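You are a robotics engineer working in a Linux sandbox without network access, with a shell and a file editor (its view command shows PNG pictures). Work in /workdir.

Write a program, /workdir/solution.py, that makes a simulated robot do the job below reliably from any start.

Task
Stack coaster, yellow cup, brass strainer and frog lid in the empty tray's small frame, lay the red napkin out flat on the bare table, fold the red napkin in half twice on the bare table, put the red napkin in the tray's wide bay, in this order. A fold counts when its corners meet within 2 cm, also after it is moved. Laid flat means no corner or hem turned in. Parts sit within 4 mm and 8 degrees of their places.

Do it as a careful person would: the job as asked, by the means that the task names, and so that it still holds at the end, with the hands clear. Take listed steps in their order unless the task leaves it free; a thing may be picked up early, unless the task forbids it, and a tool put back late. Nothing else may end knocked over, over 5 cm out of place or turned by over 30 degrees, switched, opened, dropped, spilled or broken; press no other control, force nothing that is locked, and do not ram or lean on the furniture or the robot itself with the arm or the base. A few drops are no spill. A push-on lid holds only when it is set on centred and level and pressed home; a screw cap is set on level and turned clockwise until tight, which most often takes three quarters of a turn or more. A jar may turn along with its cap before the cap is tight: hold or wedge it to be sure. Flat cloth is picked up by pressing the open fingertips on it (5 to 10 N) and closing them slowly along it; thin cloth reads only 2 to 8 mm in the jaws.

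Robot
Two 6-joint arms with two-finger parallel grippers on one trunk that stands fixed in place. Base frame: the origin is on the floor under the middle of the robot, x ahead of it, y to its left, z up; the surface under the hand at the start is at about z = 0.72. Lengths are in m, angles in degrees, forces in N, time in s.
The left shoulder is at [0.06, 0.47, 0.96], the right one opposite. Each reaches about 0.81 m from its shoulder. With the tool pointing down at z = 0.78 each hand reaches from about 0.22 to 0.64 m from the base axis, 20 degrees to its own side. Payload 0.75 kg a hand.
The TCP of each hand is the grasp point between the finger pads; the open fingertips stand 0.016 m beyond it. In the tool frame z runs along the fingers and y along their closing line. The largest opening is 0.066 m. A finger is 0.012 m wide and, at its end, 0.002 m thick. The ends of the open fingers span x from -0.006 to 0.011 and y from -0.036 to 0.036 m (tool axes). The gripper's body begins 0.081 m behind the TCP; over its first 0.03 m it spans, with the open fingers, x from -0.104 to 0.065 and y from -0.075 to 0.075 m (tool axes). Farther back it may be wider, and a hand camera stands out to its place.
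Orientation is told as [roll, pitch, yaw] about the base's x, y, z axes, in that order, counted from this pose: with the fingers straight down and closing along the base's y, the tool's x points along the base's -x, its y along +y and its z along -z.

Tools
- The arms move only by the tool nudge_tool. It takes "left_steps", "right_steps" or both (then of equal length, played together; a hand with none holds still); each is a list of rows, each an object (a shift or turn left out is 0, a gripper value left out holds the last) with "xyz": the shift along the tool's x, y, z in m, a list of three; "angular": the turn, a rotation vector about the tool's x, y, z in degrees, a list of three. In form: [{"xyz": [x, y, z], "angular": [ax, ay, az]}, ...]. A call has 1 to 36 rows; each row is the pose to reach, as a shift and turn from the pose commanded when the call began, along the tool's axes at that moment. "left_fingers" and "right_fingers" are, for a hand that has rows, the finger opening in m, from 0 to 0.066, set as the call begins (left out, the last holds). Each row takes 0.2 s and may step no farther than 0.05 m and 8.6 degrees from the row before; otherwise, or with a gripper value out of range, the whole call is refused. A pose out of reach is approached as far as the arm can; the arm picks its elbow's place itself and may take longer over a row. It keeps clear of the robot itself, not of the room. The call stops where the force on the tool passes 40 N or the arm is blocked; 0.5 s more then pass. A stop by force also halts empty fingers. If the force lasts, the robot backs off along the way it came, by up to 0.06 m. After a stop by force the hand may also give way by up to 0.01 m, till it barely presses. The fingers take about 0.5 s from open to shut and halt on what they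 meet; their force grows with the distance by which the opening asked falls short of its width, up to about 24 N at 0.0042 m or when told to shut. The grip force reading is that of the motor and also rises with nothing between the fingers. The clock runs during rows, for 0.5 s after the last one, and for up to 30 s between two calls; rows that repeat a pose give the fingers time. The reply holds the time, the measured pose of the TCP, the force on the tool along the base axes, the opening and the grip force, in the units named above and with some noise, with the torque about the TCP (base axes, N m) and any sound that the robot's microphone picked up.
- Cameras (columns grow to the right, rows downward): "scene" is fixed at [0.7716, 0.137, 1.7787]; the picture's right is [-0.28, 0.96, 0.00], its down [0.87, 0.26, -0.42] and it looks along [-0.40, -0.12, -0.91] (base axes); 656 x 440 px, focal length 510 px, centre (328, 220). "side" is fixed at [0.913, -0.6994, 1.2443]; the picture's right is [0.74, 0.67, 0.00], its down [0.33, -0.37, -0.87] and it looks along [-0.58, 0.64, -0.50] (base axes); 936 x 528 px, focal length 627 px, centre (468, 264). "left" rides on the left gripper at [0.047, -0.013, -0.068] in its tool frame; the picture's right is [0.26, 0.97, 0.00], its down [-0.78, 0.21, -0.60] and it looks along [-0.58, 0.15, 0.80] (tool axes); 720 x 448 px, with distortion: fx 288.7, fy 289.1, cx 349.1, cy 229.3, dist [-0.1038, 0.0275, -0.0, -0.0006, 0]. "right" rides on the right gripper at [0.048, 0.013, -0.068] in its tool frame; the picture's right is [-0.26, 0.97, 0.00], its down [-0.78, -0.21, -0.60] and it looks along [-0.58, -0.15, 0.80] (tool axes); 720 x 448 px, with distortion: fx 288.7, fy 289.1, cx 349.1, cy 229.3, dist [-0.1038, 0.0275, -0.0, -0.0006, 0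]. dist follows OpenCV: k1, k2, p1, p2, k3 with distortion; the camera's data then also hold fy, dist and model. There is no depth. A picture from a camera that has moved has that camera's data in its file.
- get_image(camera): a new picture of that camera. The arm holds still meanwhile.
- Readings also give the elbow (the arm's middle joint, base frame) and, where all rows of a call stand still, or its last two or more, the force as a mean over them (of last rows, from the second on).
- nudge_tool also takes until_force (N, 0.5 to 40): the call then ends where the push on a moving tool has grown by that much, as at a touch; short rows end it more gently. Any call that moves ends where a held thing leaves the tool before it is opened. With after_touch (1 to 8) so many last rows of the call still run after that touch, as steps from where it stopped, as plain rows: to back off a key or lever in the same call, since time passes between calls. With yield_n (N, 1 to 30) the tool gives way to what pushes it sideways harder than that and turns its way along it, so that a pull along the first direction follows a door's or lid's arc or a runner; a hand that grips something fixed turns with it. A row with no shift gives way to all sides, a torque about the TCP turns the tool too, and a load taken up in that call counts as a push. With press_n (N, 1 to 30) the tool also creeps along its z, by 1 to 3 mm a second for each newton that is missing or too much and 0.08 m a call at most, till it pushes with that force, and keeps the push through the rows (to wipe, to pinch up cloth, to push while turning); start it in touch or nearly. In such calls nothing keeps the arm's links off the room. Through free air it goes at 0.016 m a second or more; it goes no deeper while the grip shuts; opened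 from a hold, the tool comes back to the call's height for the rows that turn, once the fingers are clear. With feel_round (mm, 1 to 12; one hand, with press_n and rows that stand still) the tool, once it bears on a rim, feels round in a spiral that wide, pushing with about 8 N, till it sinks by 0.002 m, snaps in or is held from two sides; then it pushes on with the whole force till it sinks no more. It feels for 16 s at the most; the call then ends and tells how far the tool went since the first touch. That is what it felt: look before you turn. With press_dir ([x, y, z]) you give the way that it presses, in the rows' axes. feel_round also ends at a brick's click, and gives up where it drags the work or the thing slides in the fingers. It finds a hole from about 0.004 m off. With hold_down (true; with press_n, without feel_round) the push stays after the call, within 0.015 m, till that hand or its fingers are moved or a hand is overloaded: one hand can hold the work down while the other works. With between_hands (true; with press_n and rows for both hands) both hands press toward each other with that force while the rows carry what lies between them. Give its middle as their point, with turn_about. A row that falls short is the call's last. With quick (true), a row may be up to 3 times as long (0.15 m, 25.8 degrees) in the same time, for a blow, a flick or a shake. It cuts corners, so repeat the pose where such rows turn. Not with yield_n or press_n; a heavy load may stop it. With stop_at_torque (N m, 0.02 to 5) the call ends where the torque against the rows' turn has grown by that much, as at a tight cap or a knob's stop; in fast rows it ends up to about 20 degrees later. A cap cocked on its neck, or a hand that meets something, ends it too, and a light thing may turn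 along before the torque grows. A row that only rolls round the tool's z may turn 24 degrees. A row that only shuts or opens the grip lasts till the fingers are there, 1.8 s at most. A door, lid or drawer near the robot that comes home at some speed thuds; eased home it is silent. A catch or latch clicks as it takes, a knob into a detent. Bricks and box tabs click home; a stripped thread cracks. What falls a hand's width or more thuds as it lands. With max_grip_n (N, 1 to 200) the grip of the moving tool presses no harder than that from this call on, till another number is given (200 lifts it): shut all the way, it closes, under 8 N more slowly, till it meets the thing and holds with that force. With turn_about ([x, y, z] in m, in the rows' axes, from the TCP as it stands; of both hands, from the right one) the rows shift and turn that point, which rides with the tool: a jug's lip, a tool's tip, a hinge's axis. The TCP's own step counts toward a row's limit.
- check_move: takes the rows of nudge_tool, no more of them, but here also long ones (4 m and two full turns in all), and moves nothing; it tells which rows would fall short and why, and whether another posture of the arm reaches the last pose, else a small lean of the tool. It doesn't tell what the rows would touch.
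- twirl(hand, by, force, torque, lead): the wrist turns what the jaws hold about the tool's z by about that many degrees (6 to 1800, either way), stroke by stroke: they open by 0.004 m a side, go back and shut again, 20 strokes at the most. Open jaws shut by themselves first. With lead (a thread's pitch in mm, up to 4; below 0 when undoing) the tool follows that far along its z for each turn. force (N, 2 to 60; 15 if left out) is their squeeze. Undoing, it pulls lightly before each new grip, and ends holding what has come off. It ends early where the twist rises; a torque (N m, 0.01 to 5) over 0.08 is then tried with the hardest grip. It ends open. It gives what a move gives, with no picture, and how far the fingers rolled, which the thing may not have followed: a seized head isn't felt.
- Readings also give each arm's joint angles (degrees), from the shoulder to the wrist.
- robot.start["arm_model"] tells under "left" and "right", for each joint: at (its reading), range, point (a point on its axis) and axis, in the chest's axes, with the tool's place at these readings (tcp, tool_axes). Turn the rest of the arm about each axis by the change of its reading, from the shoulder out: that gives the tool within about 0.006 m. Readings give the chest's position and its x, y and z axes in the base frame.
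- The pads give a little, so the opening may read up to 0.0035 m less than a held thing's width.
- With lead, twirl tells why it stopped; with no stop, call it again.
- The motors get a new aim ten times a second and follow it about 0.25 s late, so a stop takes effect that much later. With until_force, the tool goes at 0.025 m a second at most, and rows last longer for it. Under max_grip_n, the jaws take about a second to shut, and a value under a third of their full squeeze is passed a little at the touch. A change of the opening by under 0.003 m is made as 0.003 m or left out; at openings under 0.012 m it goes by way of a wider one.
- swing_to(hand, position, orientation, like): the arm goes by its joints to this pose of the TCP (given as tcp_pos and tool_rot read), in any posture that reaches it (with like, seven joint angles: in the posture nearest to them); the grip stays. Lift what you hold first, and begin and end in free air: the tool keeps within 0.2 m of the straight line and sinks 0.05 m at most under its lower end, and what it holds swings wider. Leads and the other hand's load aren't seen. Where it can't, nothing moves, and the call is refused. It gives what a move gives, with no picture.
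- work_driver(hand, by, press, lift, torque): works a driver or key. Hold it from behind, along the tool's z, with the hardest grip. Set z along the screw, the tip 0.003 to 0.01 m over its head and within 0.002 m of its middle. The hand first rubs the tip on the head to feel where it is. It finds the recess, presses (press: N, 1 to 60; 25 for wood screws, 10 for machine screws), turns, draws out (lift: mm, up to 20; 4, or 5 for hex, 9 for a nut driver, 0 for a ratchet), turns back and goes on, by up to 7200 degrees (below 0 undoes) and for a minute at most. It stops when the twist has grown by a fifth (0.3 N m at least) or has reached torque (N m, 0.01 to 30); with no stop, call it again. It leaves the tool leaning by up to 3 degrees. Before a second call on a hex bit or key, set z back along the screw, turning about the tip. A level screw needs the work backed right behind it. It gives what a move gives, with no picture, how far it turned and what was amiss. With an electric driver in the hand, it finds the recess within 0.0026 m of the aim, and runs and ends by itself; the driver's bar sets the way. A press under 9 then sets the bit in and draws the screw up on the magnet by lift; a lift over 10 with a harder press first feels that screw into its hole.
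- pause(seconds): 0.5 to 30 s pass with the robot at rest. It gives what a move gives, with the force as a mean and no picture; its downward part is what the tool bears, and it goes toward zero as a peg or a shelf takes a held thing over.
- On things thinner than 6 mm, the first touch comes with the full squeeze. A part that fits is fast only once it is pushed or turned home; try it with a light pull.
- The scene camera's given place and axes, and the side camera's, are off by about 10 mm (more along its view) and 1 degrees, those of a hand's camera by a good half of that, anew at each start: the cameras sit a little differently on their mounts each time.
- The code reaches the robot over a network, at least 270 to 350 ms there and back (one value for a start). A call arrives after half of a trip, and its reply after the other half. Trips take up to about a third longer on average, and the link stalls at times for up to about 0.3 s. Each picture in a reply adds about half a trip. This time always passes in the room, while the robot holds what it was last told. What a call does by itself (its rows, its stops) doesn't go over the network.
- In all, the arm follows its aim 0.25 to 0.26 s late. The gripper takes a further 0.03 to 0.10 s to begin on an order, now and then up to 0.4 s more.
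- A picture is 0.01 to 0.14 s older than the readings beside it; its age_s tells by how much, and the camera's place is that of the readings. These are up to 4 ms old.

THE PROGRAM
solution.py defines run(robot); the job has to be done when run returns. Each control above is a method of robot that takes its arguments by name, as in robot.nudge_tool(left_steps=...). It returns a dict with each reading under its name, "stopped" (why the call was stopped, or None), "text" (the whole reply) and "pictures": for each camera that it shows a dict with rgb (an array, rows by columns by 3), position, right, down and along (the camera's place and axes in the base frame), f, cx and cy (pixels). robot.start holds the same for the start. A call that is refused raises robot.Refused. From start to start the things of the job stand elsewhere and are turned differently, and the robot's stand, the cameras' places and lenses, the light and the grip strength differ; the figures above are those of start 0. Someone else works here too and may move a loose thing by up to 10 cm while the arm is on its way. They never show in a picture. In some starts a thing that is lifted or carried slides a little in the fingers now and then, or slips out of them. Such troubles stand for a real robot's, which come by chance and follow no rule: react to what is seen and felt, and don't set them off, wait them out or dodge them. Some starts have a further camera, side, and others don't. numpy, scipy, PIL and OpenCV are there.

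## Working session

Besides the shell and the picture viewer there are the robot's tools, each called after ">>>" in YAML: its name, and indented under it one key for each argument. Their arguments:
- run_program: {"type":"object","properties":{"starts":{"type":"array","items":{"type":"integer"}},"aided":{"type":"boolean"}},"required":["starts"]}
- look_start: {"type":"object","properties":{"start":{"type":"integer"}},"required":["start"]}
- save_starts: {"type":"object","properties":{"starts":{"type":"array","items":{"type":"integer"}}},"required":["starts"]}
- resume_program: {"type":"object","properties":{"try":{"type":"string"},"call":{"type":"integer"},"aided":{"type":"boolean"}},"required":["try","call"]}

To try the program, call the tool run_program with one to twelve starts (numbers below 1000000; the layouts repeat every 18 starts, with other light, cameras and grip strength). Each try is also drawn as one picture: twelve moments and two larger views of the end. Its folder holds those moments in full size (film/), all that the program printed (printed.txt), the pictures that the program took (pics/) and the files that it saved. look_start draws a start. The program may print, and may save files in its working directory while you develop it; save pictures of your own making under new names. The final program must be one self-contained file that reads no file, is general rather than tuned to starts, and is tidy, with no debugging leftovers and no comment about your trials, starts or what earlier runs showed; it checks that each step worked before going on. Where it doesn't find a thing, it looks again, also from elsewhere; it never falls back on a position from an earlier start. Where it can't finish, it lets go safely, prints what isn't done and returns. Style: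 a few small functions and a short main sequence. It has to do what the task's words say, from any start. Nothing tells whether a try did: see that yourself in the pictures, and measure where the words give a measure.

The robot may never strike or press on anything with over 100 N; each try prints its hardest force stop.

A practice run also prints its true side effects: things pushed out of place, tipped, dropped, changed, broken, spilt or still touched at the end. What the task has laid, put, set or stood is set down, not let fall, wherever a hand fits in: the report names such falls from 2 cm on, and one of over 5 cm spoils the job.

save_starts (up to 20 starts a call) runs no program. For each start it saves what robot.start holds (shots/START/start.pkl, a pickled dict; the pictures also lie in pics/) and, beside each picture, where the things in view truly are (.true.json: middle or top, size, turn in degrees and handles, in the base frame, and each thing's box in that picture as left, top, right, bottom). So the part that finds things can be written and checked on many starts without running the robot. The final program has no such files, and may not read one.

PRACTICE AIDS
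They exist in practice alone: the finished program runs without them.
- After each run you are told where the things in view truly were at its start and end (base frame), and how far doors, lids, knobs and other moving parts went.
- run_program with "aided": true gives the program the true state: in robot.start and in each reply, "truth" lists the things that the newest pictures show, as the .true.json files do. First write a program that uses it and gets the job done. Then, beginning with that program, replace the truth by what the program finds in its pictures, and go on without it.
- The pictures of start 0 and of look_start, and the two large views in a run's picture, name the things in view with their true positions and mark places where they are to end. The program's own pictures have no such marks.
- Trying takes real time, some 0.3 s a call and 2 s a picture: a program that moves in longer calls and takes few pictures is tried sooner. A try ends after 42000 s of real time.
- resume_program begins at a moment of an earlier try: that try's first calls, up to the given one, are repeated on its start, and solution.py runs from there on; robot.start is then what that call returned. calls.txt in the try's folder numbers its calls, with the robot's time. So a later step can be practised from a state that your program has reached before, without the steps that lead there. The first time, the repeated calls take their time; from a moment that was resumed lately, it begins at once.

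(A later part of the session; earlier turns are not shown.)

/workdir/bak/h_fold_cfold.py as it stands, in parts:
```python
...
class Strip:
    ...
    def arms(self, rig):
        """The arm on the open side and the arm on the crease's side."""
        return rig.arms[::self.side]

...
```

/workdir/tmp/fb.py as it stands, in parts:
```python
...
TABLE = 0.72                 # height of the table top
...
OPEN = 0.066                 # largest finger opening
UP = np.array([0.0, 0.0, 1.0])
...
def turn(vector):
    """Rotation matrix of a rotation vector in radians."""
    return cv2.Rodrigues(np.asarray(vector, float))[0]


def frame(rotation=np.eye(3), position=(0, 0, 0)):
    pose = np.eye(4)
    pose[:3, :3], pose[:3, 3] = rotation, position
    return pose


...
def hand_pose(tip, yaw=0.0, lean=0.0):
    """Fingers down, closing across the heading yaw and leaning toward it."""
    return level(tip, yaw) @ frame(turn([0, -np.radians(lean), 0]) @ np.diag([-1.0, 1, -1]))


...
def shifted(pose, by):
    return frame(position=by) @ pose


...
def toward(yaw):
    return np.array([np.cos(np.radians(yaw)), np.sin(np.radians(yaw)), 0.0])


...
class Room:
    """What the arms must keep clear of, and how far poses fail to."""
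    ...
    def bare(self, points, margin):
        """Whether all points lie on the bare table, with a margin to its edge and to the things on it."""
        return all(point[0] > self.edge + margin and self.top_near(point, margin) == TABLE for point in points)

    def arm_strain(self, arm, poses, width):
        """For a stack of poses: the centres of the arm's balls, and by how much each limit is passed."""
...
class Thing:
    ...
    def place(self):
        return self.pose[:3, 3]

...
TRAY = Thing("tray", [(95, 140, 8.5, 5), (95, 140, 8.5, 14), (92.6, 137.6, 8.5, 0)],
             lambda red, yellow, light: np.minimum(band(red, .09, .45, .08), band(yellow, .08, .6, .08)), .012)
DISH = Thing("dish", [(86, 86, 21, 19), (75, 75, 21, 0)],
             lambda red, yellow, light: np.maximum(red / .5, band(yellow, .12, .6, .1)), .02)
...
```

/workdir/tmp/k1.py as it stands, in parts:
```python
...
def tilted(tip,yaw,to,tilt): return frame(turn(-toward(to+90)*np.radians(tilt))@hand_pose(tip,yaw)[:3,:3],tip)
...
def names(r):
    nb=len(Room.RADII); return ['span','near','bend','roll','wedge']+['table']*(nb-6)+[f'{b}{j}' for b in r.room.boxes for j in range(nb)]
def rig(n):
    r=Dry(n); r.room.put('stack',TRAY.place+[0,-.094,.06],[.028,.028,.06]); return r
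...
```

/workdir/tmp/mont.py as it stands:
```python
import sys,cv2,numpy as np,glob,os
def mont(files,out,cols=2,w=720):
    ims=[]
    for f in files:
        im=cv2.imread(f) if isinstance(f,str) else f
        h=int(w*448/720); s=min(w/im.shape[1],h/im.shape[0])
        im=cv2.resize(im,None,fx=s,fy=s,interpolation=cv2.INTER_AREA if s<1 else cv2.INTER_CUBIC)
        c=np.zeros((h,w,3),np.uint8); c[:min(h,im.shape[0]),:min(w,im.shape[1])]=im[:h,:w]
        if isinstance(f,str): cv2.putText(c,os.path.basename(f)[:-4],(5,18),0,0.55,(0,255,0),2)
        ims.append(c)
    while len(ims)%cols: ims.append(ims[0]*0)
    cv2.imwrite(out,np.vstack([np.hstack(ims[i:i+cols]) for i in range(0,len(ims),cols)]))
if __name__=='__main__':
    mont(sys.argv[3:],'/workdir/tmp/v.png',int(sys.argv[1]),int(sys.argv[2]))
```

```bash
cd /workdir && for d in runs/145_* runs/068_* runs/067_* runs/146_*; do echo "== $d"; (grep -h ^RES $d/dev.txt 2>/dev/null || grep -h RES $d/printed.txt) | cut -c1-330; done; cat dev/x24.py | cut -c1-250
```

```text
== runs/145_start53
RES Q dict(stop='t2')
RES P {'stop': 't2'}
RES  overview 0.036 [137, 288] -1 0.91 [134, 275, 129, 275] (0.49, 0.739)
RES  ends 1 0 [[-140, -4], [140, 4]] [] rim [2] 125
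RES  ends 2 3 [[-142, 2], [142, -2]] [[-139, 1, 1], [-138, 4, 7], [132, -15, 1], [141, -1, 5]] rim [-2] 124
RES  grips [ 5 35] [0, 101]
RES  before [133, 141, -138, -137]
RES pinch [3.4, 5.9] hand [-1, 6] z [0, -2] moved [-18, -34, 16, 30] now [116, 108, -121, -106]
RES over z [224] w 0.0028 [[-9, 81, 93], [-11, 111, 102], [11, 91, 93], [21, 101, 114]] 41 hd-266 t43>70
RES alone z [221] w 0.0028 [[-49, 0, 81], [-79, 0, 78], [-22, 21, 68], [-11, 43, 77]] 80 hd-266 t43>70
RES hang z [206] w 0.0028 [[1, 5, 59], [-26, 16, 45], [37, -11, 56], [37, 3, 66]] 69 hd79 t66>5
RES draw z [172] w 0.0028 [[-4, 8, 23], [-29, 20, 10], [33, -10, 19], [34, 5, 28]] 69 hd83 t61>4
RES draw z [141] w 0.0028 [[16, 13, 0], [-15, 4, 3], [56, -14, 1], [50, 6, 1]] 73 hd87 t48>1
RES draw z [107] w 0.0028 [[70, 27, 1], [47, 7, 11], [91, -26, 1], [97, -2, 1]] 57 hd89 t34>-6
RES draw z [65] w 0.0028 [[126, 13, 8], [111, 3, 1], [139, -34, 1], [142, -11, 1]] 49 hd90 t31>-10
RES draw z [26] w 0.0028 [[138, 7, 16], [135, 6, 1], [154, -33, 1], [155, -13, 5]] 45 hd90 t31>-9
RES F2 1 45 43 [[-8, 16, 16], [-10, 14, 1], [9, -24, 1], [9, -5, 5]] [150, -4]
RES state t2 265
== runs/068_start0
RES Q dict(do='m2b pat ca cb')
RES free moved [2, 0, -1]
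RES held 7 [[4, 9, 3], [-2, -9, 2], [-37, -19, 60], [-37, -21, 61]] ['hd59 t31>-120', 'hd16 t36>106']
RES M open [[8, 9, 5], [4, -6, 2], [-28, -14, 59], [-29, -16, 60]]
RES open [[8, 9, 4], [5, -7, 2], [21, 19, 5], [-41, -16, 45]]
RES f2 16 [[8, 9, 2], [5, -7, 2], [21, 20, 4], [14, 23, 12]] 33.0
RES pat 23 0.7214715338012319 (np.float64(33.0), [[-3.0, -4.0, -2.0], [-2.0, -20.0, -1.0], [7.0, 11.0, -1.0], [-2.0, 13.0, 4.0]])
RES pose hd60 t5>-120
RES sweep left [-2. -4. -1.] [ 0. -6. -1.] [ 2. -9. -2.] w 0.0035
RES in hand [[6, -1, 11], [-7, -3, 4], [20, 0, 22], [20, 2, 19]]
RES hang 31 30.0 0.0035
RES held (np.float64(33.0), [[-4.0, 1.0, -4.0], [-10.0, 7.0, -17.0], [7.0, -4.0, 9.0], [7.0, -3.0, 10.0]]) hd-46 t23>-55
RES bay 43 (np.float64(37.0), [[-2.0, 4.0, -4.0], [-15.0, 15.0, -7.0], [6.0, -12.0, -0.0], [11.0, -6.0, 11.0]]) [54, -57, 741] {'name': 'red napkin', 'centre': [0.382, 0.37, 0.736], 'corners': [[0.452, 0.394, 0.737], [0.332, 0.447, 0.739], [0.331, 0.304, 0.727], [0.445, 0.295, 0.741]], 'top_z': 0.76, 'own_corners': [[0.438, 0.31
== runs/067_start0
RES Q dict(do='m2a m2b')
RES M [-18, -119] 15.052920769707352
RES pinch 0.0019
RES sweep left [-1. -3. -0.] [-1. -5. -2.] [-1. -7. -2.] w 0.0024
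RES tips T,B in hand [-14, 22, 11] [-14, 19, 11] tips [17, -27, 724] [5, -96, 735]
RES m2a 17 free [0.488 0.097 0.724] [0.488 0.078 0.722] held [-16, 21, 12] [-15, 18, 12] tips [-214, -17, 77] [-235, -88, 97]
RES free moved [3, 0, -1]
RES held 24 [[23, 1, 1], [14, -17, 2], [-20, -14, 47], [-21, -16, 48]] ['hd59 t30>-123', 'hd17 t35>104']
RES open [[22, -1, 3], [16, -19, 2], [27, -1, 6], [0, -4, 45]]
RES f2 31 [[28, -24, 3], [21, -42, 1], [34, -22, 6], [28, -20, 22]] 31.0
== runs/146_start36
RES Q dict(modes=('lift','lift'))
RES P {'modes': ('lift', 'lift')}
RES  overview 0.0199 [152, 153] 1 0.85 [126, 129, 132, 149] (0.27, 0.753)
RES  fan [42]
RES  corner [16, -11] [[-8, -13, 1], [3, 19, 1], [0, -25, 2], [-9, 7, 7]]
RES  sweep True [('l', 0.0025, 'hd45 t0>0', [2, -1, 1], [[-18, 0, -9], [-2, -1, -6], [-15, -2, -2], [-2, 0, -27]])]
RES swept True 0.0025 [[2, -1, 7], [18, 0, 10], [15, -2, 3], [2, 0, 28]] 28
RES hanging [[0, -3, 219], [17, -2, 222], [13, -4, 215], [0, -2, 240]] 28 17
RES  packet True 21 [[0, -3, 6], [16, 6, 17], [13, -4, 4], [7, 2, 24]] (0.23, 0.754)
RES RELEASED [[-3, -8, 6], [13, 1, 17], [10, -9, 4], [4, -3, 24]] 21 17
RES  fan [7]
RES  corner [1, 6] [[-13, -6, 6], [2, 2, 17], [-1, -8, 4], [-7, -2, 24]]
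RES  sweep True [('l', 0.0029, 'hd45 t0>0', [5, -2, 0], [[-16, 1, -21], [2, -2, -9], [-13, -3, -7], [-5, 0, -31]])]
RES swept True 0.0029 [[-2, -2, 9], [16, 2, 21], [13, -3, 7], [5, 0, 31]] 25
RES hanging [[-3, -4, 218], [15, 0, 227], [12, -4, 216], [3, -5, 241]] 26 18
RES  packet True 24 [[-1, -2, 4], [18, 6, 14], [11, -4, 8], [8, 5, 26]] (0.23, 0.754)
RES RELEASED [[-2, -10, 4], [16, -2, 14], [10, -12, 8], [6, -3, 26]] 24 20
RES  fan [5]
RES  corner [-1, 6] [[-14, -8, 4], [4, 0, 14], [-2, -10, 8], [-5, -1, 26]]
RES state stowed 307
# tent 2, then hang by the centre alone
def inhand(rig,arm,name):
    c=tc(); p=arm.tip; log('RES',name,'z',mm([p[2]-TABLE]),'w',arm.width,[mm([*(q-p)[:2],q[2]-TABLE]) for q in c[HAS['o1']]],wide(c),show(arm.pose))
def side_tilt(tip,yaw,lean,tilt):
    return nudged(hand_pose(tip,yaw,lean),np.r_[0,0,0,-toward(90)*np.radians(tilt)])
def draw_down(rig, way, ends, pull=0.0):
    line = rig.left.tip - rig.right.tip; held=now(rig.arms); L,R_=rig.arms
    (ahead, height, tilt), yaw, end = way[0], heading(line) - 90, easiest_end(rig, held, way, ends)
    first, last = at_height(rig.right.tip + line / 2, height), end + [ahead, 0, height]
    rig.steer(lifted(held, .03), give=RIDGE, speed=0.08)
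    rig.steer(lifted(held, height - .005), give=RIDGE, speed=0.08)
    rig.steer(*[carried(held, first + (last - first) * share ** 2+UP*.07*share, yaw * (1 - share), 0)
                for share in (.25, .5, .75, 1)], give=RIDGE, speed=0.1); inhand(rig,R_,'over')
    rig.steer({L:shifted(L.pose,[0,-.025,-.06])},speed=.08,give=HELD) if P.get('ease',0) else 0
    rig.stay([L],grip=.03); rig.steer({L:shifted(L.pose,[0,.05,.03])},give=FREE); park(rig,[L]); inhand(rig,R_,'alone')
    y=end[1]-.03; le=P.get('lean',-5); e=at_height([.31,y],0); HAS['end']=e
    def st(a,h,t): return {R_:side_tilt(e+[a,0,h],90,le,t)}
    rig.steer(st(.25,.21,10),give=RIDGE,speed=.08); inhand(rig,R_,'hang')
    for a,h,t in ((.24,.175,15),(.19,.14,15),(.13,.11,20),(.06,.065,30),(0,.02,35)):
        rig.steer(st(a,h,t),give=RIDGE,speed=.06); inhand(rig,R_,'draw')
    rig.stay([R_], grip=.025)
    rig.steer({R_: shifted(R_.pose, [-.012, 0, .03])}, speed=0.05)
    rig.steer(lifted(now([R_]), .05), give=FREE); park(rig); top(rig.look(),e+[.08,0,0],.01,.13)
    return True
```

```bash
cd /workdir && cat > tmp/k3.py <<'EOF'
import sys; sys.path.insert(0,'tmp')
from k1 import *
import itertools
def pointing(tip,h,slope,roll): return hand_pose(tip,h,90-slope)@frame(turn(UP*np.radians(roll)))
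def shovel(low,h,slope,roll,w=OPEN):
    return pointing(np.array(low)+(toward(h)*np.sin(np.radians(slope))+UP*np.cos(np.radians(slope)))*(w/2+.002),h,slope,roll)
def best(r,arm,P,w,flat=False):
    ov=r.room.arm_strain(arm,np.array(P),w)[1]
    if flat: ov[:,5:5+len(Room.RADII)-6]-=.012
    k=ov.max(1).argmin(); return ov[k].max(),N[ov[k].argmax()]
def keyposes(s,psi):
    """name, arm index, width, flat, poses relative to p"""
    hu,hv=s*(90-psi),-s*psi; u,v=toward(hu),toward(hv); A,B=(0,1)[::s]; K=[]; Z=lambda z:UP*(TABLE+z)
    for nm,(a,z) in dict(hang=(-.06,.29),far=(.225,.075),down=(.014,.006)).items():
        for arm,d,dg in ((A,.256,-45*s),(B,.014,45*s)):
            K.append((nm+'AB'[arm!=A],arm,0,0,[hand_pose(u*d+v*a+Z(z),hv+dg+t,l) for t in (-30,-15,0,15,30) for l in ((0,15,30,45) if nm!='down' else (0,15,30))]))
    K.append(('ridge',A,.064,0,[hand_pose(u*.045+v*.012+Z(0),hv+t,l) for t in (-10,0,10) for l in (-10,5,20,35)]))
    for d in (-.015,.02): K.append(('scoop',A,.045,1,[shovel(u*.04+v*d+Z(.002),hv+t,sl,ro,.045) for t in (-15,0,15) for sl in (34,38) for ro in (-90,90)]))
    K.append(('endD',A,.02,1,[pointing(u*.11+v*.02+Z(.012),hv+t,sl,ro) for t in (-15,0,15) for sl in (38,45,55) for ro in (-90,90)]))
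    K.append(('M',B,.03,0,[tilted(u*.015+v*.14+Z(.006),hu,hv+180,tl)@frame(turn([0,np.radians(l),0])) for tl in (20,30) for l in range(-40,41,10)]))
    K.append(('endM',B,.03,0,[hand_pose(u*.13+v*.135+Z(.02),hu+t,l) for t in (-40,0,40) for l in (0,20,40)]))
    return K,[u*a+v*b for a in np.linspace(-.005,.275,6) for b in (-.005,.08,.17)]
for n in (0,8,2,3,5,11,6,9,12,16,17):
    r=rig(n); N=names(r); print('layout',n,'edge',r.room.edge.round(3),'tray y',TRAY.place[1].round(2),'dish',DISH.place[:2].round(2),round(DISH.yaw))
    for s in (1,-1):
        out=[]
        for psi in (0,15,30,45):
            K,foot=keyposes(s,psi); bst=(1,)
            for x in np.arange(r.room.edge+.015,.42,.02):
                for y in np.arange(-.24,.25,.02):
                    p=np.array([x,y,0])
                    if not r.room.bare([p+f+UP*TABLE for f in foot],.005): continue
                    w=(-1,'')
                    for nm,a,wd,fl,P in K:
                        o,why=best(r,r.arms[a],[shifted(q,p) for q in P],wd,fl); w=max(w,(o,nm+':'+why))
                        if w[0]>bst[0]: break
                    if w[0]<bst[0]: bst=(w[0],w[1],round(x,3),round(y,2))
            out.append(f"{psi}: "+('none' if bst[0]==1 else f"{bst[0]*1000:.0f} {bst[1]} {bst[2]} {bst[3]}"))
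        print('  side',s,' | '.join(out),flush=True)
EOF
time python3 tmp/k3.py
```

```text
layout 0 edge 0.257 tray y 0.32 dish [ 0.4 -0.3] 4
  side 1 0: 10 M:span 0.392 -0.12 | 15: -4 farA:span 0.372 -0.12 | 30: 13 scoop:platform25 0.352 -0.02 | 45: 35 farA:span 0.312 -0.0
  side -1 0: 10 M:span 0.392 0.12 | 15: -5 farA:wedge 0.392 0.08 | 30: 14 farA:span 0.372 -0.0 | 45: 33 scoop:platform25 0.292 -0.0
layout 8 edge 0.257 tray y 0.32 dish [ 0.46 -0.35] -2
  side 1 0: 10 M:span 0.392 -0.12 | 15: -4 farA:span 0.372 -0.12 | 30: 13 scoop:platform25 0.352 -0.02 | 45: 35 farA:span 0.312 -0.0
  side -1 0: 10 M:span 0.392 0.12 | 15: -5 farA:wedge 0.392 0.08 | 30: 13 scoop:platform25 0.352 -0.02 | 45: 33 scoop:platform25 0.292 -0.02
layout 2 edge 0.357 tray y 0.37 dish [ 0.53 -0.27] 7
  side 1 0: 10 M:span 0.392 -0.12 | 15: -5 farA:wedge 0.392 -0.08 | 30: 23 farA:span 0.372 -0.02 | 45: 77 farA:span 0.372 0.02
  side -1 0: 10 M:span 0.392 0.12 | 15: -5 farA:wedge 0.392 0.08 | 30: 43 farA:span 0.372 0.06 | 45: 107 farA:span 0.372 0.04
layout 3 edge 0.307 tray y 0.37 dish [ 0.47 -0.21] 8
  side 1 0: 9 M:span 0.382 -0.1 | 15: 4 M:span 0.402 -0.08 | 30: 15 farA:span 0.362 -0.02 | 45: 37 scoop:wedge 0.322 0.02
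  side -1 0: 35 ridge:span 0.382 0.16 | 15: 12 farA:span 0.362 0.16 | 30: 35 farA:span 0.322 0.12 | 45: 100 farA:span 0.322 0.1
layout 5 edge 0.257 tray y 0.42 dish [ 0.42 -0.26] -7
  side 1 0: 10 M:span 0.392 -0.12 | 15: -5 farA:wedge 0.392 -0.08 | 30: 13 scoop:platform25 0.352 -0.02 | 45: 33 scoop:platform25 0.292 -0.02
  side -1 0: 10 M:span 0.392 0.12 | 15: -4 farA:span 0.372 0.12 | 30: 20 farA:span 0.332 0.08 | 45: 33 scoop:platform25 0.292 0.02
layout 11 edge 0.257 tray y 0.42 dish [ 0.48 -0.17] -20
  side 1 0: 19 M:span 0.372 -0.06 | 15: 5 scoop:platform25 0.372 -0.04 | 30: 13 scoop:platform25 0.352 0.02 | 45: 38 scoop:wedge 0.292 0.04
  side -1 0: 53 ridge:span 0.312 0.2 | 15: 26 scoop:platform25 0.332 0.18 | 30: 53 scoop:platform22 0.272 0.16 | 45: 89 farA:span 0.272 0.14
layout 6 edge 0.207 tray y 0.32 dish [ 0.42 -0.28] 10
  side 1 0: 5 scoop:platform25 0.382 -0.12 | 15: -5 scoop:platform25 0.382 -0.1 | 30: 5 farA:span 0.362 -0.0 | 45: 31 scoop:platform25 0.302 -0.0
  side -1 0: 5 scoop:platform25 0.382 0.12 | 15: -5 scoop:platform25 0.382 0.08 | 30: 17 farA:span 0.342 0.06 | 45: 37 farA:span 0.302 0.02
layout 9 edge 0.257 tray y 0.22 dish [ 0.46 -0.39] -8
  side 1 0: 68 scoop:platform23 0.272 -0.22 | 15: 34 scoop:platform22 0.312 -0.2 | 30: 52 farA:span 0.292 -0.18 | 45: 89 farA:span 0.272 -0.14
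  side -1 0: 19 downB:stack15 0.372 0.06 | 15: 7 downB:stack19 0.372 0.04 | 30: 13 scoop:platform25 0.352 -0.02 | 45: 45 scoop:wedge 0.292 -0.06
layout 12 edge 0.357 tray y 0.42 dish [ 0.61 -0.19] 22
  side 1 0: 15 scoop:platform25 0.372 -0.1 | 15: 4 M:span 0.392 -0.06 | 30: 14 farA:span 0.372 -0.0 | 45: 62 scoop:wedge 0.372 0.06
  side -1 0: 32 ridge:span 0.372 0.16 | 15: 7 farA:span 0.372 0.14 | 30: 75 farA:span 0.372 0.12 | 45: 140 farA:span 0.372 0.1
layout 16 edge 0.207 tray y 0.27 dish [ 0.45 -0.34] 0
  side 1 0: 29 ridge:span 0.362 -0.16 | 15: -5 scoop:platform25 0.382 -0.1 | 30: 15 farA:span 0.362 -0.02 | 45: 31 scoop:platform25 0.302 -0.0
  side -1 0: 18 M:span 0.382 0.08 | 15: -3 M:crate27 0.382 0.06 | 30: 5 farA:span 0.362 -0.0 | 45: 31 scoop:platform25 0.302 -0.0
layout 17 edge 0.207 tray y 0.37 dish [ 0.32 -0.31] -12
  side 1 0: 5 scoop:platform25 0.382 -0.12 | 15: -5 scoop:platform25 0.382 -0.1 | 30: 5 farA:span 0.362 -0.0 | 45: 31 scoop:platform25 0.302 -0.0
  side -1 0: 5 scoop:platform25 0.382 0.12 | 15: -5 scoop:platform25 0.382 0.06 | 30: 5 farA:span 0.362 -0.0 | 45: 31 scoop:platform25 0.302 -0.0
real	0m22.918s
user	0m22.103s
sys	0m0.199s
```

```bash
cd /workdir && ls runs/181_start77/pics | tail -32 | tr '\n' ' '; python3 tmp/mont.py 2 800 runs/181_start77/pics/245_side.png runs/181_start77/pics/247_side.png runs/181_start77/pics/250_scene.png runs/181_start77/top01.png
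```

```text
242_side.json 242_side.png 245_side.json 245_side.png 247_side.json 247_side.png 249_side.json 249_side.png 250_scene.json 250_scene.png 251_left.json 251_left.png 252_right.json 252_right.png 258_side.json 258_side.png 259_left.json 259_left.png 262_side.json 262_side.png 264_left.json 264_left.png 265_right.json 265_right.png 266_side.json 266_side.png 269_scene.json 269_scene.png 270_side.json 270_side.png 271_scene.json 271_scene.png 
```

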